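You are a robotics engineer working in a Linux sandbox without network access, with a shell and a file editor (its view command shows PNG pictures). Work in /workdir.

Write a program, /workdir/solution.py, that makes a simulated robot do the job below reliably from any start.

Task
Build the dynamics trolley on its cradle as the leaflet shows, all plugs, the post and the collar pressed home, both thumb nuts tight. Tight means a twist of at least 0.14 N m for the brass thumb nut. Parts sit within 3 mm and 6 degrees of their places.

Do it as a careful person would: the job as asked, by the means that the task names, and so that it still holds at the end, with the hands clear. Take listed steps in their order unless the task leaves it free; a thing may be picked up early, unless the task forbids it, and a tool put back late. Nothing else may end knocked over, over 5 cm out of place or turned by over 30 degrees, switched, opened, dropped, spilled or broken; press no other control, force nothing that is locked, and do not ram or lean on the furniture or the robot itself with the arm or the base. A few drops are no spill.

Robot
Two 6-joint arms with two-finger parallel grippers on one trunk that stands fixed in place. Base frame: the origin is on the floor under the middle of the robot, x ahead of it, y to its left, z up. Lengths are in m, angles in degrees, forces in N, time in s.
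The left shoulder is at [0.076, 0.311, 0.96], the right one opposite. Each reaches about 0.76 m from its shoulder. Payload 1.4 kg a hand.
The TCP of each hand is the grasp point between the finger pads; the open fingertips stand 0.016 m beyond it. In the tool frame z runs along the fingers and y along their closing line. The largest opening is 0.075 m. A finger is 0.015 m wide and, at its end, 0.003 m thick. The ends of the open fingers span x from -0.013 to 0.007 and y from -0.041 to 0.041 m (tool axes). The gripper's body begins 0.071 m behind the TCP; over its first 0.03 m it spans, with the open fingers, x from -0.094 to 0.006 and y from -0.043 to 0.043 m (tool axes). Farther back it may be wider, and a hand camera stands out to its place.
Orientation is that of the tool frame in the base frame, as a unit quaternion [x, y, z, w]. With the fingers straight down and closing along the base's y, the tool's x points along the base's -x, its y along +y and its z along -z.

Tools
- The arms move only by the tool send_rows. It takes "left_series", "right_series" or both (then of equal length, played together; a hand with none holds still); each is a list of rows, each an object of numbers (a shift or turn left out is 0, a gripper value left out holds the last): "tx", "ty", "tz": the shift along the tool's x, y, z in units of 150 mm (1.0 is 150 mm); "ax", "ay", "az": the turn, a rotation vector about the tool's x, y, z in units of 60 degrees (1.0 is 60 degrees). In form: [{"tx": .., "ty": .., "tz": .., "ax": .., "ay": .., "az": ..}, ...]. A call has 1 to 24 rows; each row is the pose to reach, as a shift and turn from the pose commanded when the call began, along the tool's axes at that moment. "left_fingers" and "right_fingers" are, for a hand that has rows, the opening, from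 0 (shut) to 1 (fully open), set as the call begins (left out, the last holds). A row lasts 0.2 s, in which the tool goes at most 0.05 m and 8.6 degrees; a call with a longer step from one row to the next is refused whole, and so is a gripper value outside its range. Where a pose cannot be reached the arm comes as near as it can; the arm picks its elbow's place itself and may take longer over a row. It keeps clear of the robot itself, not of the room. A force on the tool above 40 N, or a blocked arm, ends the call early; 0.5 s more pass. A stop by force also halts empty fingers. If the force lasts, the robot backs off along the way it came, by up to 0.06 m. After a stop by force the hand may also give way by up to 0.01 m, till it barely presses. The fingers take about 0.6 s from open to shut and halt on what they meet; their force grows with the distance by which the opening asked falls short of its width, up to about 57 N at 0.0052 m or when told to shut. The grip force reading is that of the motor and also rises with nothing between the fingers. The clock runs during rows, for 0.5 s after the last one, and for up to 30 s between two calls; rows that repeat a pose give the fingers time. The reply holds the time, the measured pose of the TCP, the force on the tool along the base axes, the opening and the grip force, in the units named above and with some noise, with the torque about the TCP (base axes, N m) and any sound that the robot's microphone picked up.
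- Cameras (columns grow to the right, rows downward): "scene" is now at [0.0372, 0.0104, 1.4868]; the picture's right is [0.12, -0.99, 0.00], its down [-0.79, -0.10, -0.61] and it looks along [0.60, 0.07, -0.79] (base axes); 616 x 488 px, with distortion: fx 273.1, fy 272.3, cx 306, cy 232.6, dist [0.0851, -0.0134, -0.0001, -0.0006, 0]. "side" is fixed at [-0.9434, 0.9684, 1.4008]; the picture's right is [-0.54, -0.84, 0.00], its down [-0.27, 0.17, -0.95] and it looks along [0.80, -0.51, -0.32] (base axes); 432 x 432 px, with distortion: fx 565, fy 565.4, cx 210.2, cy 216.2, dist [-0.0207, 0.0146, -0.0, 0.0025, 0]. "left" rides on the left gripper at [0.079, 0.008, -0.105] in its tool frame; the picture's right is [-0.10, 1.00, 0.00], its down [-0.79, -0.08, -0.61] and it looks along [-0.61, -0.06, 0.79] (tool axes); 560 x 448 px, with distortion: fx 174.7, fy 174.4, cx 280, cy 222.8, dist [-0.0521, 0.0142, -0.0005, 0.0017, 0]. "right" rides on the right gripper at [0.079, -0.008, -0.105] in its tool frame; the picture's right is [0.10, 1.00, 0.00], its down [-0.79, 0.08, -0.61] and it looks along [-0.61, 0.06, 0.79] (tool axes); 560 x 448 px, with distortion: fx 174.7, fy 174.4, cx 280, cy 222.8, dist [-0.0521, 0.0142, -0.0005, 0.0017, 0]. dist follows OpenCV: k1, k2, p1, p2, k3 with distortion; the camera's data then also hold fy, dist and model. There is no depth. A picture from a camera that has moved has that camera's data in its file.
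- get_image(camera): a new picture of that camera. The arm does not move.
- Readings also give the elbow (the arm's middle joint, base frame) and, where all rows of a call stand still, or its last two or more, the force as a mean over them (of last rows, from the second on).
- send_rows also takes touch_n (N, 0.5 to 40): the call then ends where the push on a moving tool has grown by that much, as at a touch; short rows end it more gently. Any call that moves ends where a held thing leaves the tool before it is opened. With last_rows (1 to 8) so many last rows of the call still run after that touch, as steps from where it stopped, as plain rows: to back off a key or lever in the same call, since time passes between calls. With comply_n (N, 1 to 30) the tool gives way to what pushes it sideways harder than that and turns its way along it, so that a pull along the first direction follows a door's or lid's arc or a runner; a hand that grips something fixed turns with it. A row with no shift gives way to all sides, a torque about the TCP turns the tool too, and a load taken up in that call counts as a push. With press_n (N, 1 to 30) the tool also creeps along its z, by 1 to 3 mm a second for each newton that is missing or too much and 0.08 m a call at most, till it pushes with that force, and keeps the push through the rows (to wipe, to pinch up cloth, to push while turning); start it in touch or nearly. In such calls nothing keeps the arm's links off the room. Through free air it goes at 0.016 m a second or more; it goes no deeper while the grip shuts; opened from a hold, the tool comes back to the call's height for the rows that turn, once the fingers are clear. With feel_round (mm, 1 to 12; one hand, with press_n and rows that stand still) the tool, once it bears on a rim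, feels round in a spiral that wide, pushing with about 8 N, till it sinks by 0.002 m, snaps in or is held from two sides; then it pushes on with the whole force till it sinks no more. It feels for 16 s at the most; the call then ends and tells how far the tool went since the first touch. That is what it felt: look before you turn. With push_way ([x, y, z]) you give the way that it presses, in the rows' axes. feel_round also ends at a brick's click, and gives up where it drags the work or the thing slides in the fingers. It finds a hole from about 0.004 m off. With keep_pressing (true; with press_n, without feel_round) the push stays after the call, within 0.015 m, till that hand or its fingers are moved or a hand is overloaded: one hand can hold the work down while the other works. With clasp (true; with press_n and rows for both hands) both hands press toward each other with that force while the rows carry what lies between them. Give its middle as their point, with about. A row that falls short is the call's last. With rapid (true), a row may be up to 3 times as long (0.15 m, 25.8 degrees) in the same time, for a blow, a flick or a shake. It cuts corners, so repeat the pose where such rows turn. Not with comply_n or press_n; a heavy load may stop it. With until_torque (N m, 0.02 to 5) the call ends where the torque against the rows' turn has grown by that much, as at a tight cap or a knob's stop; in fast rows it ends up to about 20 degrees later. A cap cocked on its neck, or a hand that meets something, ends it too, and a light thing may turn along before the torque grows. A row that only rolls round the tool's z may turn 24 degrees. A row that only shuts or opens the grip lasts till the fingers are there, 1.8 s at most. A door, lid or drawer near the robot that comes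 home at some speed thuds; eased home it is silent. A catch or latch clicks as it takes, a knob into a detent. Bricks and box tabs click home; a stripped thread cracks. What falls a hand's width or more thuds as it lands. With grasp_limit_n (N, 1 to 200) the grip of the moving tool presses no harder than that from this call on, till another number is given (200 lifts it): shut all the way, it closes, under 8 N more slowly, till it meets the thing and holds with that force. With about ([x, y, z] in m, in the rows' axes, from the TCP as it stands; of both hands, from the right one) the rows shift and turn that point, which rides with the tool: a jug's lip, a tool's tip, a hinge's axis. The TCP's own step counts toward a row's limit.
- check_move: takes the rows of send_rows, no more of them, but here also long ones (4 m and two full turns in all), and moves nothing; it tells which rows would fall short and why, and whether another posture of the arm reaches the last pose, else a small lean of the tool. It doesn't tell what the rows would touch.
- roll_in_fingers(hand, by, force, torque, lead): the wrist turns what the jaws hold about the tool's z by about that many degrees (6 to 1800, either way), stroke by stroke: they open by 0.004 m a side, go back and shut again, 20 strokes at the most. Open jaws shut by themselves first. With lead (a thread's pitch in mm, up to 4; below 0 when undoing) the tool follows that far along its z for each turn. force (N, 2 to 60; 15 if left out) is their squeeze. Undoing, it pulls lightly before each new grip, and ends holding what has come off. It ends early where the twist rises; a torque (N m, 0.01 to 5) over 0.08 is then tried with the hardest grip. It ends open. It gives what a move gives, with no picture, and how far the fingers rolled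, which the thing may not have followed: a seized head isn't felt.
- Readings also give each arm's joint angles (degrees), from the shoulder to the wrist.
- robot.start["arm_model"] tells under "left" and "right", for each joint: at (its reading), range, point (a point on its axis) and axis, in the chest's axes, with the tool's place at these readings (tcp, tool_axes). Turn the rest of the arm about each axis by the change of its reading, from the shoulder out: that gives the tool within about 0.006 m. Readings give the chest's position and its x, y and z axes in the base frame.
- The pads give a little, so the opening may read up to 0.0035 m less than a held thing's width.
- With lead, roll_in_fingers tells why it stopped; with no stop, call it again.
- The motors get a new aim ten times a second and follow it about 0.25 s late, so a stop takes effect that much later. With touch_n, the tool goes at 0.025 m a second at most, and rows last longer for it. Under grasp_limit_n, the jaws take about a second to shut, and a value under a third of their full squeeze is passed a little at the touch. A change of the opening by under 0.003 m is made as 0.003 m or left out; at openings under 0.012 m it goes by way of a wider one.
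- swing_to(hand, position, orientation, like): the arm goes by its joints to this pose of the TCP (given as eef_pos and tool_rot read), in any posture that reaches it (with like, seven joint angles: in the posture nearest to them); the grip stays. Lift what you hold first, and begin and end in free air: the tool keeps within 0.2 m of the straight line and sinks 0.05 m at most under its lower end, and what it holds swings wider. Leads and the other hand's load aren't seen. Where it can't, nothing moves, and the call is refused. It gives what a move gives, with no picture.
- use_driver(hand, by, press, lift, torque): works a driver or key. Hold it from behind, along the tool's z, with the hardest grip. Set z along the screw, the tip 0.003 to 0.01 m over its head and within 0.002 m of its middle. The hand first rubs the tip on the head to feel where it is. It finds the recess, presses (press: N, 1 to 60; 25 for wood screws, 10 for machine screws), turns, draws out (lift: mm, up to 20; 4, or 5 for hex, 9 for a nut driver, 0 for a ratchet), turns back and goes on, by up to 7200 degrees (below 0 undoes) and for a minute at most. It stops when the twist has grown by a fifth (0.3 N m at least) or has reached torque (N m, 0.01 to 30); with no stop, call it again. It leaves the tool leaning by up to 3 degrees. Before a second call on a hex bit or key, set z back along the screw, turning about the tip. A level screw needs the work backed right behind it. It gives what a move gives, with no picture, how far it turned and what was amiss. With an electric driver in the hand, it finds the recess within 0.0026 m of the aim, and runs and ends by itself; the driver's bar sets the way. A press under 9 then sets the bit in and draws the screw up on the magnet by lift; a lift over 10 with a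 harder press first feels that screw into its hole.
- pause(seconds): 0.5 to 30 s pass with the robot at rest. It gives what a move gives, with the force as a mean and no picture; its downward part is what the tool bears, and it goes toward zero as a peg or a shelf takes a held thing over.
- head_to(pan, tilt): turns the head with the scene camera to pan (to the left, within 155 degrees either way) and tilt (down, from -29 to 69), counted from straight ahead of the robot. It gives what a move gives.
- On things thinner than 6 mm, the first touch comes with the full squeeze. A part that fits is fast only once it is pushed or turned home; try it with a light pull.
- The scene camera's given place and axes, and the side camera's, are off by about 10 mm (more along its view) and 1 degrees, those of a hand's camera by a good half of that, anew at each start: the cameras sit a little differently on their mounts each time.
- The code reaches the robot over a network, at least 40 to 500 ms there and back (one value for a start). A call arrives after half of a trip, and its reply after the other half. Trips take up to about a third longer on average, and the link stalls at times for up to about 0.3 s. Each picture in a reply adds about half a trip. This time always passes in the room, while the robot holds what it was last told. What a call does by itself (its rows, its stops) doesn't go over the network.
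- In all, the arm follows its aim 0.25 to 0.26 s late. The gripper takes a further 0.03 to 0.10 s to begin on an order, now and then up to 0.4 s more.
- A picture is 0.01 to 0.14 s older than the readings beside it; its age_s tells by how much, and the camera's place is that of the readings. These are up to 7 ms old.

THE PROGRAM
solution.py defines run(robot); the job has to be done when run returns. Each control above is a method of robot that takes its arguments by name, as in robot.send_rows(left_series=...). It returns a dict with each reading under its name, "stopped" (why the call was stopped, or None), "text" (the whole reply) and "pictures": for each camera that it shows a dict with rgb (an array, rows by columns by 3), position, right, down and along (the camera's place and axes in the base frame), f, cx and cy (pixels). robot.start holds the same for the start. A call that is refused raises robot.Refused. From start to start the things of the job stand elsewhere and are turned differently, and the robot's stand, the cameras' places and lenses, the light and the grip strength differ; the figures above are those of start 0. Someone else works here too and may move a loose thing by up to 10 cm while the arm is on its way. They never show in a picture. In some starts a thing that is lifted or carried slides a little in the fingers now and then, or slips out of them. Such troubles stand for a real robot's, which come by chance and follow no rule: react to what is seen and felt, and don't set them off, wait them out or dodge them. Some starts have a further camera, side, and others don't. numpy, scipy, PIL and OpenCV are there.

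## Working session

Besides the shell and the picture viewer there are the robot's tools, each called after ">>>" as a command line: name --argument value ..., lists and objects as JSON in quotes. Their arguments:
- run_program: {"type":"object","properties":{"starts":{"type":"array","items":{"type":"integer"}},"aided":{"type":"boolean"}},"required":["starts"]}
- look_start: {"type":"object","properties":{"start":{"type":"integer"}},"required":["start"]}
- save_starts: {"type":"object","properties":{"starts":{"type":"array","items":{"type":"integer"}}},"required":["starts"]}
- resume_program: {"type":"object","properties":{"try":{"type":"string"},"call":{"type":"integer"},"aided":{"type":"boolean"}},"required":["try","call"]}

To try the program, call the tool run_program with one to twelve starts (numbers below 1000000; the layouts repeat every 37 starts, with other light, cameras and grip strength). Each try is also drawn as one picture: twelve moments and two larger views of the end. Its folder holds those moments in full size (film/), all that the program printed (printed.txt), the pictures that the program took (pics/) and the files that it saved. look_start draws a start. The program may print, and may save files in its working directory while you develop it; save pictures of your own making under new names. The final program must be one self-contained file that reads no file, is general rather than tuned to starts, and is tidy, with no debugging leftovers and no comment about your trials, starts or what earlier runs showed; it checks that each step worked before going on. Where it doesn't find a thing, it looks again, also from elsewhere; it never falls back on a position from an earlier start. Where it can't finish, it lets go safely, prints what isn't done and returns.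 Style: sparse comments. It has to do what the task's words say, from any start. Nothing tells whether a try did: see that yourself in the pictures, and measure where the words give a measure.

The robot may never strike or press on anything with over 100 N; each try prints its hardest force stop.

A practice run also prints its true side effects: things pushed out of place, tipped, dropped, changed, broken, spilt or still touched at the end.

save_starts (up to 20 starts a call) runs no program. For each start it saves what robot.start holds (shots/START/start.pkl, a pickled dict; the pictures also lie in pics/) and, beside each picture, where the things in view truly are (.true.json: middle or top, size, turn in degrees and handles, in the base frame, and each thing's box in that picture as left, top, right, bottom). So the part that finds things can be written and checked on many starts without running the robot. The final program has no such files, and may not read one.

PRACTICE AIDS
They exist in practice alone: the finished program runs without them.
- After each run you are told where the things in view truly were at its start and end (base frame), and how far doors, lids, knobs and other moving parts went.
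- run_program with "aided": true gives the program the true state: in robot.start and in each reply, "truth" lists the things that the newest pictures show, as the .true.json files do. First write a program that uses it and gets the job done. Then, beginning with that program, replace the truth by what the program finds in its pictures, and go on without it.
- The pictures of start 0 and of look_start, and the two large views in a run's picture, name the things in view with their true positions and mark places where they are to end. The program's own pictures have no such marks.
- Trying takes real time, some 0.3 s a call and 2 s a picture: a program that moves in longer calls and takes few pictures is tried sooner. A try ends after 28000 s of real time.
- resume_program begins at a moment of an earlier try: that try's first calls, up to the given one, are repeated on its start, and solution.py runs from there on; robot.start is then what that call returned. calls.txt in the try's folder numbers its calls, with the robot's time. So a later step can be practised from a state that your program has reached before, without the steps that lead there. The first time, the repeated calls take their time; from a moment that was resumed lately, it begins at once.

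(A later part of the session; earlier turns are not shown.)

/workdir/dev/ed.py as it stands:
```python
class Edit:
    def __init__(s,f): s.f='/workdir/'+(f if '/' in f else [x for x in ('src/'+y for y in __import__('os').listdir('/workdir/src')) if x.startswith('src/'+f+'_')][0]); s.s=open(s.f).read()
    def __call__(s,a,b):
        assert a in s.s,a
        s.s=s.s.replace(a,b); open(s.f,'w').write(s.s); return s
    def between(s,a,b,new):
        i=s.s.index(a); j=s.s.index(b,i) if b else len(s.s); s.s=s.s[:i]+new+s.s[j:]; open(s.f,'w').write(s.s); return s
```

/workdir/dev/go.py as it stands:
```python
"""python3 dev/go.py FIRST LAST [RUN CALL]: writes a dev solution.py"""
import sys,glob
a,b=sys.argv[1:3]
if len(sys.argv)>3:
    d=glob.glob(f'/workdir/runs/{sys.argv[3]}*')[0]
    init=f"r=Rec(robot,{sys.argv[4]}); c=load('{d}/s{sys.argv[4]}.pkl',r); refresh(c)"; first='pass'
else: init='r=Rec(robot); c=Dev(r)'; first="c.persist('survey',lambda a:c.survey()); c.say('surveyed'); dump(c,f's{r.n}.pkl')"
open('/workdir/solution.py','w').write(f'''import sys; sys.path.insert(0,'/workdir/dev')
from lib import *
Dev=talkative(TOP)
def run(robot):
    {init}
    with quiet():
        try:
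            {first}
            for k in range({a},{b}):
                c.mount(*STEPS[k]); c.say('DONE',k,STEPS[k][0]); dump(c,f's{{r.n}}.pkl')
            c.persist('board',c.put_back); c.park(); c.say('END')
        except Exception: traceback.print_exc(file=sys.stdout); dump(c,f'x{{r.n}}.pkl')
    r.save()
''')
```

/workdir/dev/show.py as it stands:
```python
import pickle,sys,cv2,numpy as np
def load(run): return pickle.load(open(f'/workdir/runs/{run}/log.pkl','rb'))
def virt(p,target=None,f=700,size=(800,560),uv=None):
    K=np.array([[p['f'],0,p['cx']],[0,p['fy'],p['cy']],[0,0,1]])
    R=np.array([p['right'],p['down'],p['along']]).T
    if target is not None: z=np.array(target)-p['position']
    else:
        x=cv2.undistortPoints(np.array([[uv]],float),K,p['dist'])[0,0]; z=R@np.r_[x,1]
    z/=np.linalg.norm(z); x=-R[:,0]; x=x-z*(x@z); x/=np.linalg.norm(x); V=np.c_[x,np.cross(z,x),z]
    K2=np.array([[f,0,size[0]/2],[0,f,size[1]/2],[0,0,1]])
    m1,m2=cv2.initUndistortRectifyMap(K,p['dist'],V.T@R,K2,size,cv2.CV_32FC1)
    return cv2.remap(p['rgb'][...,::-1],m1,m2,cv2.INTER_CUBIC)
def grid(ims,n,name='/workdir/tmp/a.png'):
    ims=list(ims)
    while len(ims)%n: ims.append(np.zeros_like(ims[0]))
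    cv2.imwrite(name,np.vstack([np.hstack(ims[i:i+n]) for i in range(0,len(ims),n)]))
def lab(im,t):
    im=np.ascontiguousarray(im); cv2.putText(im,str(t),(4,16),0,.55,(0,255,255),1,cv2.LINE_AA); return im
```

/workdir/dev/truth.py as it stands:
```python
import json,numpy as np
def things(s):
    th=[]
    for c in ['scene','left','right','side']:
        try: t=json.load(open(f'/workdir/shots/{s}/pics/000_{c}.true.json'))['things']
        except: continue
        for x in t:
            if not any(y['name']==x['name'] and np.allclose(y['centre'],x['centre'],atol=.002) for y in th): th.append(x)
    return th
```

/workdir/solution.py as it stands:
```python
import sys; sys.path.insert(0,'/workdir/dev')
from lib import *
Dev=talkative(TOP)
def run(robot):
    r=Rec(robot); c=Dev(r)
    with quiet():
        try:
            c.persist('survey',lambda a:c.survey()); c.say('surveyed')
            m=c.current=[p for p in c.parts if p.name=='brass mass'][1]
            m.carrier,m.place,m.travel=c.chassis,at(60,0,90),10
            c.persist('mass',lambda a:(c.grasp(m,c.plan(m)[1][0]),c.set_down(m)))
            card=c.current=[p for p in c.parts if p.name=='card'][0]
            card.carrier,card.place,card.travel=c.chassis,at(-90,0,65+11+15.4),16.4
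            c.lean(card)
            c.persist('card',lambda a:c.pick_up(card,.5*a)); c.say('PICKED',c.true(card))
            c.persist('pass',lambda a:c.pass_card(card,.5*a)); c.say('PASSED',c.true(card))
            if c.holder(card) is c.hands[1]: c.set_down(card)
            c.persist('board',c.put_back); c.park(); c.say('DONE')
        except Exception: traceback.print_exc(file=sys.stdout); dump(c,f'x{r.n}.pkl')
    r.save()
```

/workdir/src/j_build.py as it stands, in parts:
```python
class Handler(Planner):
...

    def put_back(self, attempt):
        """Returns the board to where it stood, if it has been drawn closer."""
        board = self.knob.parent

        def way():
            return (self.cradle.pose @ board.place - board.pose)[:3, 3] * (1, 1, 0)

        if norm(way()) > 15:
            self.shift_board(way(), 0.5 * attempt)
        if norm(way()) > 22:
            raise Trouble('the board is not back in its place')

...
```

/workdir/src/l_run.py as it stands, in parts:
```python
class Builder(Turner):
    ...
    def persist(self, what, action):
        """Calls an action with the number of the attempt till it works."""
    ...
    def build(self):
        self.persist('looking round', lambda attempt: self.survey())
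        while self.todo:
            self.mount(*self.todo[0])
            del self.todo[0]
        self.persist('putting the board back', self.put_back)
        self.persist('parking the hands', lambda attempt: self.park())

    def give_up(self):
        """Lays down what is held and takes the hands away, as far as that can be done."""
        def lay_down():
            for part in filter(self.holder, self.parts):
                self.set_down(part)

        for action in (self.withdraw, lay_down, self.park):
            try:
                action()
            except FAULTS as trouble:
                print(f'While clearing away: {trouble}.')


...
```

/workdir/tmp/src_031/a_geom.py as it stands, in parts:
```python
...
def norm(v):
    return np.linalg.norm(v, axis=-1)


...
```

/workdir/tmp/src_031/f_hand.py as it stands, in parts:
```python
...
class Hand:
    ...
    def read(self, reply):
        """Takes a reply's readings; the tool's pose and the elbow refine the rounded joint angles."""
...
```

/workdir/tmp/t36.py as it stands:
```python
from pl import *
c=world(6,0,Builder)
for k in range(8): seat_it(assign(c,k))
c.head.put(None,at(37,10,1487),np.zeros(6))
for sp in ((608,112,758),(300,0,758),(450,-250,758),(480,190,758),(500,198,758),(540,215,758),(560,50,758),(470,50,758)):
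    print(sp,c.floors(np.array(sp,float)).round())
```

```bash
cd /workdir && cat src/g_cell.py src/f_hand.py
```

```text
class Trouble(Exception):
    """A step did not work as meant."""


FAULTS = Trouble, ArithmeticError, ValueError, cv2.error


class Cell:
    """The robot and what it knows of the table: looking, clearances and moves."""

    def __init__(self, robot):
        self.robot, self.belief = robot, Belief()
        self.hands = [Hand(self.belief, name, robot.start) for name in HANDS]
        top, others = room_shapes(520, 0)
        self.table = Body(self.belief, 'table', top, None, at(z=TABLE), spread((0, 0, 1.5), 0))
        self.room = Body(self.belief, 'room', others, None, np.eye(4), np.zeros(6))
        self.head = Body(self.belief, 'scene', None, None, np.eye(4), np.zeros(6))
        self.things, self.current = [], None

    def other(self, hand):
        return self.hands[hand is self.hands[0]]

    def bodies(self):
        return self.hands + self.things + [self.table, self.room]

    def take_picture(self, hand):
        name = hand.name if hand else 'scene'
        picture = Picture(self.robot.get_image(camera=name)['pictures'][name])
        if hand:
            hand.moved_to(hand.chain.solve(picture.stated @ inv(hand.mount)))
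            hand.picture = picture
        return picture

    def look(self, hand, *wanted):
        """Takes a picture with a hand's camera; returns how well each wanted body shows in it."""
        picture = self.take_picture(hand)
        if not hand.held and hand.opening > 20:
            self.belief.fit(picture, hand.camera, self.bodies(), [hand])
        return self.belief.see(picture, hand.camera, self.bodies(), wanted)

    def gaps(self, tools, points, limit, ignore=(), only=None):
        """For each tool pose, the least distance of points in its frame to the things around."""
        world = apply(tools, points)
        best = np.full(world.shape[:-2], float(limit))
        low, high = world.reshape(-1, 3).min(0), world.reshape(-1, 3).max(0)
        for body in self.things + [self.table, self.room] if only is None else only:
            if body not in ignore and body.parent not in self.hands:
                T = body.pose
                corners = apply(T, body.shape.corners)
                if (corners.min(0) - limit < high).all() and (corners.max(0) + limit > low).all():
                    best = np.minimum(best, body.shape.distance(apply(inv(T), world), limit).min(-1))
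        return best

    def load_points(self, hand):
        points = hand_points(hand.name, hand.opening)
        return np.vstack([points, apply(hand.held.local, hand.held.shape.skin(5))]) if hand.held else points

    def arms_gap(self, hand, q, other_q, limit, links_only=False):
        """The least distance between the two arms, with what they hold."""
        other = self.other(hand)
        mine, theirs = hand.spheres(q), other.spheres(other_q)
        T, U = hand.pose_at(q), other.pose_at(other_q)
        best = min(limit, norm(mine[:, None] - theirs).min() - 84)
        for arm, tool, balls in ((hand, T, theirs), (other, U, mine)):
            best = min(best, arm.shape.distance(apply(inv(tool), balls), limit + 42).min() - 42)
        if not links_only and norm(T[:3, 3] - U[:3, 3]) < 480:
            points = apply(inv(U) @ T, self.load_points(hand))
            best = min(best, other.shape.distance(points, limit).min())
            if other.held:
                best = min(best, other.held.shape.distance(apply(inv(other.held.local), points), limit).min())
        return best

    def clearance(self, hand, path, limit):
        links = self.room.shape.distance(np.array([hand.spheres(q)[4:] for q in path]), limit + 50).min(1) - 50
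        return np.minimum(links, self.gaps(np.array([hand.pose_at(q) for q in path]), self.load_points(hand), limit))

    def is_free(self, hand, path, margin):
        """Whether a path keeps a margin to everything, or draws clear of what is closer at its ends."""
        other = self.other(hand).q
        tips = np.array([apply(hand.pose_at(q), [(0, 0, 30), (90, 0, -110), (-90, 0, -80)]) for q in path])
        run = np.r_[0, np.cumsum(norm(np.diff(tips, axis=0)).max(1) + 1e-6)]

        def keeps(gap, limit, spacing):
            along = np.linspace(0, run[-1], int(run[-1] / spacing) + 2)
            gaps = gap(np.array([np.interp(along, run, joint) for joint in path.T]).T, limit)
            ends = np.minimum(gaps[0] + 0.25 * np.maximum(along - 25, 0), gaps[-1] + 0.25 * np.maximum(along[::-1] - 25, 0))
            return (gaps >= np.minimum(ends, limit) - 1.5).all()

        return (hand.chain.room(path, EASE).min() > min(hand.chain.room(path[0], EASE), 0) - 0.5
                and all(keeps(functools.partial(self.clearance, hand), margin, spacing) for spacing in (40, 9))
                and keeps(lambda qs, limit: np.array([self.arms_gap(hand, q, other, limit) for q in qs]), margin + 10, 22))

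    def call(self, control, **arguments):
        try:
            reply = control(**arguments)
        except self.robot.Refused as refusal:
            raise Trouble(f'a move was refused: {refusal}') from None
        if self.current and 'snap' in (reply.get('heard') or ''):
            self.current.snapped = True
        for hand in self.hands:
            hand.read(reply)
        return reply

    def send(self, hand, aims, opening=None, **options):
        """Plays joint aims as rows."""
        if not np.isfinite(aims).all():
            raise Trouble(f'the {hand.name} arm cannot reach')
        scale = np.repeat([150, np.pi / 3], 3)
        if opening is not None:
            hand.asked = float(np.clip(opening, 0, 75))
            options[hand.name + '_fingers'] = hand.asked / 75
        rows, last = [], hand.aim
        low, high = hand.chain.bounds(21)
        for aim in np.clip(aims, low + 0.005, high - 0.005):
            d = unstep(inv(hand.chain.pose(last)) @ hand.chain.pose(aim))
            count = int(max(norm(d[:3]) / 42, np.degrees(norm(d[3:])) / 7.8)) + 1
            rows += list(np.linspace(last, aim, count + 1)[1:])
            last = aim
        for first in range(0, len(rows), 24):
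            back, part = inv(hand.chain.pose(hand.aim)), rows[first:first + 24]
            series = [dict(zip(('tx', 'ty', 'tz', 'ax', 'ay', 'az'), (unstep(back @ hand.chain.pose(q)) / scale).tolist()))
                      for q in part]
            reply = self.call(self.robot.send_rows, **{hand.name + '_series': series}, **options)
            hand.aim = part[-1]
            if reply['stopped']:
                for each in self.hands:
                    each.aim, each.synced = each.q, False
                hand.emptied = 'left the tool' in reply['stopped']
                raise Trouble(f'the {hand.name} arm stopped: {reply["stopped"]}')
            if 'out of reach' in reply['text']:
                hand.synced = False
                raise Trouble(f'the {hand.name} arm fell short')
        return reply

    def relax(self, hand, opening=None, **options):
        """Takes the load off the joints where they stand, and works the fingers."""
        self.send(hand, [hand.q + hand.bias] * 2, opening, **options)

    def follow(self, hand, path, rest=1, free=True, **options):
        """Draws the joints along a path; in free air their friction is learnt from where they end."""
        before, last = hand.q, path[-2] if len(path) > 1 else hand.q
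        if np.abs(path[-1] - last).max() > np.radians(2):
            path = path[:-1] + [last + (path[-1] - last) * share for share in (0.5, 0.75, 0.9, 1)]
        aims = hand.lead(path)
        self.send(hand, aims + aims[-1:] * rest, **options)
        goal = hand.pose_at(path[-1])
        if free and hand.synced and (norm(goal[:3, 3] - hand.pose[:3, 3]) > 20 or angle(goal, hand.pose) > 5):
            hand.synced = False
            raise Trouble(f'the {hand.name} arm is held up')
        pull = (hand.aim - hand.bias - path[-1]) / hand.friction(path[-1])
        moved = (np.abs(pull) > 0.99) & (np.abs(hand.q - before) > np.radians(0.1))
        miss = np.clip(path[-1] - hand.q, -0.008, 0.008) * moved * (free and hand.q[2] > np.radians(48))
        hand.drag = np.clip(hand.drag + 0.15 * miss * pull, 0.001, 0.02)
        hand.trim = hand.trim + 0.12 * miss

    def slide(self, hand, T, pace=12.0, **options):
        """Moves the tool in a straight line, as far as the arm allows."""
        start = hand.pose
        count = int(max(norm(T[:3, 3] - start[:3, 3]), 3 * angle(start, T)) / pace) + 1
        self.follow(hand, [hand.nearest(blend(start, T, (k + 1) / count)) for k in range(count)], **options)

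    def route(self, hand, goal, detours=27, margin=22):
        """A free path of the joints to the goal, or None."""
        def raised(q, height):
            for lift in (height, height / 2, 0):
                T = at(z=lift) @ hand.pose_at(q)
                if lift == 0 or hand.room(T) > 0:
                    return hand.joints(T)

        def backed(q):
            T = hand.pose_at(q) @ at(z=-70)
            return hand.joints(T) if hand.room(T) > 0 else q

        tops = [[raised(hand.q, h), raised(goal, h)] for h in (60, 140)] + [[backed(hand.q), backed(goal)]]
        ways = [[]] + tops + [[a, hand.home, b] for a, b in tops]
        ways += [[tops[k % 3][0], (hand.q + goal + hand.home) / 3 + self.belief.random.normal(0, 0.3, 6), tops[k // 3 % 3][1]]
                 for k in range(detours)]
        for way in ways:
            path = [hand.q]
            for q in way + [goal]:
                A, B = hand.pose_at(path[-1]), hand.pose_at(q)
                size = max(norm(A[:3, 3] - B[:3, 3]) / 28, angle(A, B) / 6, np.degrees(np.abs(q - path[-1]).max()) / 6)
                path += list(np.linspace(path[-1], q, int(size) + 2)[1:])
            if self.is_free(hand, np.array(path), margin):
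                return path[1:]
        return None

    def travel(self, hand, goal, opening=None, shoo=True):
        """Goes to a pose or to joint angles through free air; shoo sends the other arm out of the way if need be."""
        if goal.ndim == 2:
            pose, goal = goal, hand.nearest(goal)
            if norm((hand.pose_at(goal) - pose)[:3, 3]) > 15:
                raise Trouble(f'the {hand.name} arm cannot reach')
        other = self.other(hand)
        path = self.route(hand, goal) if not shoo or self.arms_gap(hand, goal, other.q, 22) >= 22 else None
        if path is None and shoo and np.abs(other.q - other.home).max() > 0.1:
            away = self.route(other, other.home) or self.route(other, other.home, margin=9)
            if away:
                self.follow(other, away)
            path = self.route(hand, goal)
        path = path or self.route(hand, goal, margin=9)
        if path is None:
            raise Trouble(f'the {hand.name} arm has no free way')
        self.follow(hand, path, opening=opening)
        if not hand.synced and min(self.clearance(hand, [hand.q], 25)[0], self.arms_gap(hand, hand.q, other.q, 25)) >= 20:
            self.swing(hand, goal)

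    def swing(self, hand, q):
        """An absolute move, after which the commanded pose is known again."""
        T = hand.chain.pose(q)
        self.call(self.robot.swing_to, hand=hand.name, position=(T[:3, 3] / 1000).tolist(),
                  orientation=Rotation.from_matrix(T[:3, :3]).as_quat().tolist(), like=np.insert(np.degrees(q), 2, 0).tolist())
        hand.aim, hand.synced = q, True

    def settle(self, hand, T, point, slack, tries=7):
        """Creeps to the pose till a point that rides with the tool is within slack; returns the miss in slacks.

        Its miss is counted after the shoulder alone has brought it to the right height."""
        local = apply(inv(T), point)
        for left in range(tries, -1, -1):
            now = hand.pose
            J = hand.jacobian(apply(now, local))
            weights = np.eye(6)
            weights[:2, 2] = -J[:2, 1] / J[2, 1]
            weights /= slack[:, None]
            miss = weights @ np.r_[point - apply(now, local), rotvec(T[:3, :3] @ now[:3, :3].T)]
            size = max(norm(miss[:2]), np.abs(miss[2:]).max())
            if size < 1 or not left:
                return size
            # Each joint that moves may stick or jump, so as few as possible do.
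            options = []
            for use in itertools.product((False, True), repeat=6):
                A = weights @ J * use
                change = np.linalg.solve(A.T @ A + np.eye(6) * 300, A.T @ miss)
                if any(use) and hand.chain.room(hand.q + change, EASE) > min(hand.chain.room(hand.q, EASE), 1) - 0.1:
                    scatter = np.hypot(hand.SCATTER, 0.25 * change)
                    options.append((((miss - A @ change) ** 2).sum() + ((A * scatter) ** 2).sum(), change))
            if not options:
                return size
            self.jog(hand, min(options, key=lambda option: option[0])[1])

    def jog(self, hand, change):
        """Moves joints by a little. Small steps are made as short pulses, which do not overshoot."""
        way, size, before = np.sign(change), np.abs(change), hand.q
        rest = hand.q + hand.bias
        pulsed = (size < np.radians(0.45)) & (np.arange(6) > 0)
        first = rest + way * (hand.friction(hand.q) + np.where(pulsed, hand.stiction + 1.6 * size, size))
        then = np.where(pulsed, rest + change, first)
        self.send(hand, [np.where(way != 0, aim, hand.aim) for aim in (first, then)])
        short = np.clip(size - (hand.q - before) * way, -0.004, 0.004) * np.abs(way)
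        hand.stiction = np.clip(hand.stiction + 0.8 * short * pulsed, -0.003, 0.012)
        hand.drag = np.clip(hand.drag + 0.4 * short * ~pulsed * (short < 0.7 * size), 0.001, 0.02)

    def push_aim(self, hand, force, point):
        load = hand.jacobian(point)[:3].T @ force / hand.STIFFNESS
        return hand.q + hand.bias + load + np.sign(load) * np.minimum(np.abs(load), hand.friction(hand.q))

    def push(self, hand, force, point):
        """Leans on what the hand touches, with a force at a point."""
        goal = self.push_aim(hand, force, point)
        count = int(np.degrees(np.abs(goal - hand.aim).max()) / 4) + 1
        self.send(hand, list(np.linspace(hand.aim, goal, count + 1)[1:]) + [goal])
EASE = 12


class Hand:
    """One arm. Its joints trail their aim by their friction, and they and its base truly stand off their readings."""

    STIFFNESS = np.array([66, 66, 66, 9.5, 9.5, 9.5]) * 1000
    DRIFT = np.radians([0.17, 0.17, 0.2, 0.4, 0.35, 0.3])
    SCATTER = np.radians([0.07, 0.08, 0.09, 0.07, 0.06, 0.06])

    def __init__(self, belief, name, start):
        self.belief, self.name, self.side = belief, name, 1 if name == 'left' else -1
        self.chain = Chain(start['arm_model'][name], np.array(start['chest position']))
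        self.parent, self.local = None, np.zeros(15)
        self.slot = belief.enrol(self, np.r_[np.radians([0.6, 0.8, 0.8, 3.5, 3.5, 3.5]), self.DRIFT, 3.5, 3.5, 3.5])
        # The readings are about right at the fingertips in a middle posture, whatever the joints' errors.
        middle = at(380, 300 * self.side, 830) @ turn(EY, 180)
        self.shifts = np.c_[-self.chain.jacobian(self.chain.solve(middle), middle[:3, 3])[:3], np.zeros((3, 6)), np.eye(3)]
        self.q = np.radians(start[name + '_joint angles'])[self.chain.used]
        self.read(start)
        self.picture = Picture(start['pictures'][name])
        self.mount = inv(self.chain.pose(self.q)) @ self.picture.stated
        self.camera = Body(belief, name, None, self, self.mount, spread((3.5, 3.5, 7), 0.5))
        self.aim, self.synced, self.asked = self.q, False, self.opening
        self.drag, self.trim = np.radians([0.22, 0.22, 0.17, 0.4, 0.55, 0.6]), np.radians([-0.08, -0.17, -0.1, 0, 0, 0])
        self.stiction = np.radians([0, 0.35, 0.25, 0.15, 0.1, 0.2])
        self.held, self.width, self.emptied, self._cache = None, 0, False, (None, None)
        self.home = self.chain.solve(at(290, 450 * self.side, 980) @ turn(EY, 180))

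    @property
    def error(self):
        return self.local[:6] + self.local[6:12]

    @property
    def base(self):
        return at(*self.shifts @ self.local)

    @property
    def pose(self):
        key = np.r_[self.q, self.local]
        if not np.array_equal(key, self._cache[0]):
            self._cache = key, self.pose_at(self.q)
        return self._cache[1]

    @property
    def bias(self):
        """How far off the aim has to lie for the joints to bear no load but what the hand carries."""
        if not self.held or self.held.parent is not self:
            return self.trim
        return self.trim + self.held.kind.weight * self.jacobian(self.held.middle)[2] / self.STIFFNESS

    @property
    def shape(self):
        return hand_shape(self.name, round(self.opening * 4) / 4)

    def loosen(self):
        """Allows for the bending of a loaded arm."""
        own = self.slot.start + np.arange(6, 12)
        self.belief.cover[own, own] += (2.5 * self.DRIFT) ** 2

    def nudge(self, change):
        self.local = self.local + change

    def twists(self):
        out = np.zeros((6, len(self.belief.cover)))
        out[:, self.slot] = np.c_[np.tile(self.jacobian(np.zeros(3)), 2), np.zeros((6, 3))] + np.eye(6, 3) @ self.shifts
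        return out

    def jacobian(self, point):
        return self.chain.jacobian(self.q + self.error, point - self.base[:3, 3])

    def joints(self, T):
        return self.chain.solve(inv(self.base) @ T) - self.error

    def pose_at(self, q):
        return self.base @ self.chain.pose(q + self.error)

    def room(self, T, ease=0):
        return self.chain.room(self.joints(T), ease)

    def nearest(self, T):
        """Joint angles for a pose, or for the nearest one within reach."""
        if self.room(T, EASE) >= 1.5:
            return self.joints(T)

        def miss(q):
            return unstep(inv(T) @ self.pose_at(q)) * np.repeat([1, 120], 3)

        low, high = self.chain.bounds(EASE)
        return least_squares(miss, np.clip(self.q, low + 0.03, high - 0.03), bounds=(low + 0.026, high - 0.026)).x

    def read(self, reply):
        """Takes a reply's readings; the tool's pose and the elbow refine the rounded joint angles."""
        def value(key):
            return np.array(reply[f'{self.name}_{key}'])

        q = np.radians(value('joint angles'))[self.chain.used]
        T, points, axes = self.chain.frames(q)
        J = self.chain.jacobian(q, T[:3, 3])
        elbow = np.cross(axes, points[2] - points).T * (np.arange(6) < 2)
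        gap = np.r_[np.zeros(6), (value('eef_pos') * 1000 - T[:3, 3]) / 0.08, (value('elbow') * 1000 - points[2]) / 0.15,
                    rotvec(Rotation.from_quat(value('tool_rot')).as_matrix() @ T[:3, :3].T) / 9e-4]
        A = np.vstack([np.eye(6) / 6e-4, J[:3] / 0.08, elbow / 0.15, J[3:] / 9e-4])
        self.moved_to(q + np.linalg.lstsq(A, gap, rcond=None)[0])
        self.opening, self.force, self.torque = float(value('opening')) * 1000, value('ft_force'), value('ft_torque')

    def moved_to(self, q):
        """Part of the arm's error changes with its posture, and is forgotten as it moves."""
        keep = np.exp(-np.degrees(np.abs(q - self.q).max()) / 25)
        own, cover = self.slot.start + np.arange(6, 12), self.belief.cover
        cover[own] *= keep
        cover[:, own] *= keep
        cover[own, own] += (1 - keep ** 2) * self.DRIFT ** 2
        self.q, self.local = q, self.local * np.repeat([1, keep, 1], (6, 6, 3))

    def friction(self, q):
        """How far each joint trails its aim; that grows with the weight it bears."""
        T, points, axes = self.chain.frames(q)
        middles = np.array([points[1:3].mean(0), points[2:4].mean(0), points[4], apply(T, (-30, 0, -100))])
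        torques = (np.cross(middles - points[:, None], EZ) * axes[:, None]).sum(2)
        borne = np.arange(4) >= np.array([0, 0, 1, 2, 3, 3])[:, None]
        return self.drag + 0.11 * np.abs(torques * borne @ (9.8, 11.8, 7.8, 8.8)) / self.STIFFNESS

    def lead(self, path):
        """Aims that draw the joints along a path against their friction."""
        aims, last = [], self.q
        pull = np.clip((self.aim - self.bias - self.q) / self.friction(self.q), -1, 1)
        for q in path:
            pull = np.clip(pull + (q - last) / np.radians(0.08), -1, 1)
            aims.append(q + self.bias + pull * self.friction(q))
            last = q
        return aims

    def spheres(self, q):
        """Middles of balls of radius 42 that cover the arm's links."""
        points = apply(self.base, self.chain.frames(q + self.error)[1])
        return np.vstack([points[0]] + [np.linspace(points[j], points[j + 1], n) for j, n in ((1, 7), (2, 7), (3, 3))])
```

```bash
cd /workdir && cat > tmp/e37.py <<'EOF'
from ed import *
e=Edit('h')
e("np.arange(0, 80, 4.0)[:, None] * sight","np.arange(0, 96, 4.0)[:, None] * sight")
e("return np.array(found[:3] or [spot])","return np.array(found[:5] or [np.r_[spot[:2], TABLE + height] for height in (0, 22)])")
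EOF
PYTHONPATH=dev python3 tmp/e37.py; cd tmp && OMP_NUM_THREADS=1 python3 t36.py; cd ..; cat dev/lib.py
```

```text
(608, 112, 758) [[608. 112. 740.]
 [595. 110. 755.]
 [567. 105. 791.]
 [561. 104. 811.]]
(300, 0, 758) [[300.   0. 740.]]
(450, -250, 758) [[ 443. -246.  762.]]
(480, 190, 758) [[480. 190. 740.]
 [480. 190. 762.]]
(500, 198, 758) [[500. 198. 740.]
 [497. 197. 755.]]
(540, 215, 758) [[540. 215. 740.]]
(560, 50, 758) [[517.  47. 811.]]
(470, 50, 758) [[470.  50. 740.]]
import sys,os,pickle,time,glob,traceback,json
sys.path.insert(0,'/workdir/dev')
for _f in sorted(glob.glob(os.environ.get('SRC','/workdir/src')+'/*.py')): exec(compile(open(_f).read(),_f,'exec'))
np.set_printoptions(precision=2,suppress=True,linewidth=170)
from show import grid,lab
from truth import things
def overlay(pic,cam,bodies,wanted,scale=3,box=None,flip=True):
    im=cv2.resize(np.clip(pic.rgb[...,::-1],0,255).astype(np.uint8),None,fx=scale,fy=scale,interpolation=cv2.INTER_CUBIC)
    o=Outline(pic,cam,[(b.shape,b.pose) for b in bodies],[bodies.index(b) for b in wanted],3)
    if len(o.uv):
        for (u,v),m in zip((o.uv+.5)*scale-.5,o.match()): cv2.circle(im,(int(u*16),int(v*16)),13,(0,255,0) if m>.3 else (255,0,255),-1,cv2.LINE_AA,4)
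    if box: im=im[box[1]*scale:box[3]*scale,box[0]*scale:box[2]*scale]
    return cv2.rotate(im,cv2.ROTATE_180) if flip else im
class Rec:
    """Records all calls."""
    def __init__(s,robot,n=0): pickle.dump(robot.start,open("start.pkl","wb")); s.robot=robot; s.start=robot.start; s.Refused=robot.Refused; s.log=[]; s.n=n; s.t=0; s.truth=s.last_truth=None
    def __getattr__(s,name):
        if name.startswith('__'): raise AttributeError(name)
        def f(**k):
            r=getattr(s.robot,name)(**k); s.n+=1; s.t=r.get('time_s',s.t)
            with open('calls.pkl','ab') as fh: pickle.dump((s.n,name,k,{a:b for a,b in r.items() if a!='pictures'}),fh)
            if r.get('pictures'):
                os.makedirs('raw',exist_ok=True); pickle.dump(r,open(f'raw/{s.n:04d}.pkl','wb'))
            if 'truth' in r: s.last_truth=r['truth']
            if 'truth' in r and name=='get_image': s.truth=r['truth']
            return r
        return f
    def save(s): pickle.dump(s.start,open('start.pkl','wb'))
def calls(d):
    out={}
    with open(d+'/calls.pkl','rb') as f, contextlib.suppress(EOFError):
        while 1: n,*r=pickle.load(f); out[n]=r
    return out
class Replay:
    Refused=RuntimeError
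    def __init__(s,run): s.start,s.log=pickle.load(open(glob.glob(f'/workdir/runs/{run}/log.pkl')[0],'rb')); s.i=0; s.n=0; s.t=0; s.truth=s.last_truth=None
    def __getattr__(s,name):
        if name.startswith('__'): raise AttributeError(name)
        def f(**k):
            n,nm,kk,r=s.log[s.i]; assert nm==name,(n,nm,name); s.i+=1; s.n=n; s.t=r.get('time_s',s.t)
            if 'truth' in r: s.last_truth=r['truth']
            if 'truth' in r and name=='get_image': s.truth=r['truth']
            return r
        return f
def dump(c,name):
    r=c.robot; c.robot=None
    try:
        class P(pickle.Pickler):
            def persistent_id(s,o):
                for k,v in c.kinds.items():
                    if o is v: return ('kind',k)
                    if o is v.shape: return ('shape',k)
                if o is c.kinds: return ('kinds',0)
        for h in c.hands: h.picture._tones={}
        P(open(name,'wb')).dump(c)
    finally: c.robot=r
def load(name,robot=None):
    kinds=make_kinds()
    class U(pickle.Unpickler):
        def persistent_load(s,p): return kinds if p[0]=='kinds' else kinds[p[1]] if p[0]=='kind' else kinds[p[1]].shape
    c=U(open(name,'rb')).load(); c.robot=robot; return c
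def fmt(v,n=1): return '['+' '.join(f'{x:.{n}f}' for x in np.ravel(v))+']'
def six(d): return fmt(d[:3])+fmt(np.degrees(d[3:]))
NAMES={'wheel set':'wheel set','ballast block':'ballast','trolley deck':'deck','brass mass':'brass mass','red mass':'red mass','timing card':'card','axle keeper':'keeper','brass thumb nut':'nut','mass post':'post','grip collar':'collar','card clip':'clip','red buffer':'buffer','tow hitch':'tow eye'}
def talkative(base):
    class Dev(base):
        def say(s,*a): print(f'#{s.robot.n} {s.robot.t:.0f}s',*a,flush=True)
        def call(s,control,**k):
            r=super().call(control,**k)
            extra=[l for l in r['text'].split('\n') if l.strip() and not l.startswith(('time_s','left_','right_','chest','head')) and 'joints allow' not in l]
            if extra: s.say('   TEXT',' | '.join(extra)[:400],fmt(max((h.force for h in s.hands),key=norm)))
            return r
        def look(s,hand,*wanted):
            sc=super().look(hand,*wanted); s.compare()
            if wanted:
                p=s.current if s.current in wanted else None; first=wanted[0]
                if p or not (s.current and s.holder(s.current)): s.say(f'  look {hand.name[0]}',first.name,f'{sc.get(first,9):.2f}',*([p.name,f'{sc.get(p,9):.2f}'] if p else []))
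                s.picture(hand,p or s.current or first,wanted)
            return sc
        def true(s,part,ref=None):
            ts=[t for t in s.robot.last_truth or [] if NAMES.get(t['name'])==part.name]
            if not ts: return 'T?'
            t=min(ts,key=lambda t:norm(np.array(t['centre'])*1000-part.middle))
            return 'T'+fmt(np.array(t['centre'])*1000-(part.middle if ref is None else ref))+f"/{t['tilt']}"
        def state(s,part):
            o=s.offset(part); h=s.holder(part)
            return fmt(o[0])+f'{o[1]:.0f} '+s.true(part,apply(part.carrier.pose@part.place,part.shape.centre))+(' F'+fmt(h.force,0) if h else '')
        def locate(s,part,eyes,*a):
            before=part.local.copy(); t=time.time(); r=super().locate(part,eyes,*a)
            if getattr(s,'mute',0): s.say('    scan',f'{r:.2f}',s.true(part)); return r
            s.say('  locate',''.join(e.name[0] for e in eyes),f'{r:.2f}','moved',six(unstep(inv(before)@part.local)),s.true(part),f'{time.time()-t:.0f}s' if time.time()-t>4 else '')
            for e in eyes: s.picture(e,part,list(dict.fromkeys(s.family(s.cradle)+[part])),e.pn)
            return r
        def take_picture(s,hand):
            r=super().take_picture(hand)
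            if hand: hand.pn=s.robot.n
            return r
        def sink(s,part,h):
            if h<part.travel: s.say('  ready',s.state(part))
            super().sink(part,h); s.say('  sunk',s.state(part))
        def has_entered(s,part):
            r=super().has_entered(part); s.say('ENTER',part.name,r,s.state(part),'lean',round(np.degrees(np.arccos(np.clip(-s.holder(part).pose[2,2],-1,1))))); return r
        def sweep(s,part,*a):
            n=s.robot.n; super().sweep(part,*a)
            if s.robot.n>n: s.say('  swept',s.robot.n-n,s.state(part))
        def zigzag(s,part,*a):
            n=s.robot.n; super().zigzag(part,*a); s.say('  zigzag',s.robot.n-n,s.state(part))
        def gauge(s,part):
            r=super().gauge(part); s.say('  gauge',f'{r:.1f}',s.state(part)); return r
        def lower_home(s,part):
            r=super().lower_home(part); s.say('HOME',part.name,r,s.state(part)); return r
        def push(s,hand,force,point):
            super().push(hand,force,point)
            if norm(force)>8: s.say('  press',fmt(force,0),s.state(s.current),fmt(hand.force,0))
        def press_home(s,part):
            r=super().press_home(part); s.say('HOME',part.name,part.snapped,s.state(part)); return r
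        def review(s,part,eyes):
            r=super().review(part,eyes); s.say('REVIEW',part.name,f'{r:.2f}',s.state(part)); return r
        def poke(s,part,*a):
            s.say('POKE',part.name); return super().poke(part,*a)
        def follow(s,hand,path,*a,**k):
            try: super().follow(hand,path,*a,**k)
            except Trouble: s.say('FOLLOW',fmt(np.degrees(path[-1])),fmt(np.degrees(hand.q-path[-1]))); raise
        def persist(s,what,action):
            def act(attempt):
                try: return action(attempt)
                except Exception as e:
                    s.say('TROUBLE',type(e).__name__,e,'<'.join(f.name+str(f.lineno) for f in traceback.extract_tb(e.__traceback__)[::-1] if 'lib.py' not in f.filename)); raise
            return super().persist(what,act)
        def compare(s):
            told=s.__dict__.setdefault('_told',{})
            for t in s.robot.truth or []:
                ps=[p for p in s.parts if p.name==NAMES.get(t['name'])]
                if ps and all(p.found for p in ps) and s.robot.n>14:
                    d=min((np.array(t['centre'])*1000-apply(p.pose,p.shape.centre) for p in ps),key=norm)
                    if norm(d)>9 and norm(told.get(t['name'],0)-d)>6: s.say('  TRUTH',t['name'],fmt(d,0),t['centre'],t['yaw'],t['tilt']); told[t['name']]=d
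        def settle(s,hand,*a,**k):
            n=s.robot.n; r=super().settle(hand,*a,**k)
            if r>1: s.say(f'  settle {r:.2f} in',s.robot.n-n)
            return r
        def picture(s,hand,p,wanted,n=None):
            n=n or s.robot.n
            os.makedirs('ov',exist_ok=True)
            uv=hand.picture.project(apply(inv(hand.camera.pose),apply(p.pose,p.shape.centre)))
            u,v=np.clip(uv,(90,70),hand.picture.size-(90,70)).astype(int)
            try: cv2.imwrite(f'ov/{n:04d}.jpg',lab(overlay(hand.picture,hand.camera.pose,s.bodies(),list(wanted),3,(u-90,v-70,u+90,v+70)),f'{n} {hand.name[0]} {p.name}'))
            except Exception as e: print(e)
        def twists(s,*a):
            out=[]
            try:
                for t in super().twists(*a): out.append(t); yield t
            finally: s.say('  twists',fmt(out,2),a[1].turned,f'{a[0].opening:.1f}')
        def strokes(s,*a):
            h,g=super().strokes(*a); s.say('STROKES',h.name,len(g),round(np.degrees(np.arccos(np.clip(-g[0,2,2],-1,1))))); return h,g
        def close_on(s,part,grip,*a):
            try: super().close_on(part,grip,*a)
            finally: s.say('  closed',f'{grip.hand.opening:.1f}/{grip.width:.1f}',six(unstep(inv(part.pose@grip.pose)@grip.hand.pose)))
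        def plan(s,part,*a):
            t=time.time(); r=super().plan(part,*a); s.focus=part
            lean=lambda T:round(np.degrees(np.arccos(np.clip(-T[2,2],-1,1))))
            s.say('PLAN',part.name,f'{r[0]:.1f}',[(g.hand.name[0],round(float(g.width)),lean(part.pose@g.pose)) for g in r[1] or []],f'{time.time()-t:.0f}s'); return r
        def rel(s,a,b):
            ts={NAMES.get(t['name']):t for t in s.robot.last_truth or []}
            if a not in ts or b not in ts: return 'R?'
            return 'R'+fmt((np.array(ts[a]['centre'])-ts[b]['centre'])*1000)+f" tilt {ts[a]['tilt']} yaw {ts[a]['yaw']}/{ts[b]['yaw']}"
        def shift_board(s,way,whim):
            b=s.knob.parent; before=b.pose; s.say('SHIFT',fmt(way,0))
            super().shift_board(way,whim); s.say('SHIFTED',six(unstep(inv(before)@b.pose)),'off',six(unstep(inv(s.cradle.pose@b.place)@b.pose)))
        def examine(s,card):
            before=card.local.copy(); s.mute=True
            try: super().examine(card)
            finally: s.mute=False
            s.say('EXAMINE moved',six(unstep(inv(before)@card.local)),s.true(card),'tilt',round(np.degrees(np.arccos(card.pose[2,2]))),f'{s.showing(card,s.hands):.2f}')
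            for e in s.hands: s.picture(e,card,[card]+s.hands,e.pn)
        def centre(s,card,eyes):
            s.say('CENTRE',s.state(card),s.rel('card','clip')); super().centre(card,eyes); s.say('CENTRED',s.state(card),s.rel('card','clip'))
        def confirm(s,part,*a):
            try: super().confirm(part,*a)
            finally:
                if part.name=='card': s.say('CARD',s.state(part),s.rel('card','clip'))
        def mind_pins(s,part,views):
            before=part.local.copy(); super().mind_pins(part,views); s.say('  pins',part.name,'flipped' if angle(before,part.local)>90 else 'kept')
        def square_up(s,part):
            before=part.pose; super().square_up(part); s.say('  square',six(unstep(inv(before)@part.pose)))
        def inspect(s,part,spot):
            r=super().inspect(part,spot); s.say('inspect',part.name,fmt(spot),r,six(unstep(part.pose))); return r
    Dev.__qualname__=Dev.__name__='Dev'; globals()['Dev']=Dev
    return Dev
def sheet(run,ns,cols=3):
    d=glob.glob(f'/workdir/runs/{run}*')[0]
    fs=[f for f in sorted(glob.glob(d+'/ov/*.jpg')) if int(f[-8:-4]) in ns]
    grid([cv2.imread(f) for f in fs],cols)
import contextlib
TOP=globals().get('Builder') or Turner
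def refresh(c):
    c.cradle.shape=cradle_shape(); c.chassis.shape=chassis_shape(); c.table.shape,c.room.shape=room_shapes(*c.cradle.pose[:2,3])
    for b,(extras,_) in zip(c.boards,BOARDS): b.shape=Shape(BOARD,*extras)
@contextlib.contextmanager
def quiet():
    with open('log.txt','w') as f, contextlib.redirect_stdout(f): yield
    print(''.join(open('log.txt').readlines()[-1:])[:200])
def zoom(run,ns,cols=3,crop=(120,90,420,330),s=1):
    d=glob.glob(f'/workdir/runs/{run}*')[0]; ims=[]
    for n in ns:
        im=cv2.imread(f'{d}/ov/{n:04d}.jpg')[crop[1]:crop[3],crop[0]:crop[2]]; ims.append(lab(cv2.resize(im,None,fx=s,fy=s,interpolation=cv2.INTER_AREA if s<1 else cv2.INTER_CUBIC),n))
    grid(ims,cols)
class Again:
    """Replays a recorded run; raises Halt at call `until`."""
    Refused=type('Refused',(Exception,),{})
    class Halt(BaseException): pass
    def __init__(s,run,n=0,until=10**9):
        s.d=glob.glob(f'/workdir/runs/{run}')[0]; s.log=calls(s.d); s.n=n; s.t=0; s.until=until; s.truth=s.last_truth=None
        s.start=pickle.load(open(s.d+'/start.pkl','rb')) if os.path.exists(s.d+'/start.pkl') else None
    def __getattr__(s,name):
        if name.startswith('__'): raise AttributeError(name)
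        def f(**k):
            if s.n>=s.until or s.n+1 not in s.log: raise s.Halt
            s.n+=1; nm,kk,r=s.log[s.n]; assert nm==name,(s.n,nm,name)
            if name=='get_image': r=pickle.load(open(f'{s.d}/raw/{s.n:04d}.pkl','rb'))
            s.t=r.get('time_s',s.t)
            if 'truth' in r: s.last_truth=r['truth']
            if 'truth' in r and name=='get_image': s.truth=r['truth']
            return r
        return f
```

```bash
cd /workdir && cat > tmp/e38.py <<'EOF'
from ed import *
e=Edit('l')
e("for action in (self.withdraw, lay_down, self.park):","for action in (self.withdraw, lay_down, self.put_back, self.park):")
e("self.persist('putting the board back', self.put_back)","self.persist('putting the board back', self.put_back)")
e=Edit('j')
e("def put_back(self, attempt):","def put_back(self, attempt=0):")
EOF
PYTHONPATH=dev python3 tmp/e38.py; head -30 src/a_geom.py; grep -n "place" src/e_belief.py; cat > dev/build.py <<'EOF'
"""python3 dev/build.py: joins src/*.py into solution.py"""
import glob
parts=[open(f).read().strip('\n') for f in sorted(glob.glob('/workdir/src/*.py'))]
open('/workdir/solution.py','w').write('\n\n\n'.join(parts)+'\n')
EOF
python3 dev/build.py; wc solution.py; python3 -c "import solution"; python3 -m pyflakes solution.py 2>&1 | head
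```

```text
"""Builds the dynamics trolley. Lengths are in mm, poses are 4 x 4 matrices."""
import bisect
import collections
import contextlib
import functools
import heapq
import itertools

import cv2
import numpy as np
from scipy.optimize import least_squares
from scipy.spatial import ConvexHull
from scipy.spatial.transform import Rotation

EX, EY, EZ = np.eye(3)
HANDS = ('left', 'right')


def at(x=0.0, y=0.0, z=0.0):
    T = np.eye(4)
    T[:3, 3] = x, y, z
    return T


def step(d):
    """The pose for a shift d[:3] and a rotation vector d[3:]."""
    T = at(*d[:3])
    T[:3, :3] = cv2.Rodrigues(np.array(d[3:], float))[0]
    return T

135:    """A rigid thing, placed relative to its parent."""
173:        """Forgets what was known and starts again from this place."""
  2540  15755 130807 solution.py
python3.13: No module named pyflakes
```

```bash
cd /workdir && cat > tmp/e39.py <<'EOF'
from ed import *
e=Edit('h')
e("""            self.boards.append(board)
""","""            board.place = None
            self.boards.append(board)
""")
e=Edit('j')
e("""            return (self.cradle.pose @ board.place - board.pose)[:3, 3] * (1, 1, 0)

        if norm(way()) > 15:""","""            return (self.cradle.pose @ board.place - board.pose)[:3, 3] * (1, 1, 0)

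        if board.place is None:
            return
        if norm(way()) > 15:""")
EOF
PYTHONPATH=dev python3 tmp/e39.py; cp -r src tmp/src_033; python3 dev/go.py 0 17; df -h /workdir | tail -1; du -sh runs; free -m
```

```text
/dev/vda        252G   19G   63G  23% /
15G	runs
               total        used        free      shared  buff/cache   available
Mem:            3984         380        3314          13         540        3604
Swap:              0           0           0
```

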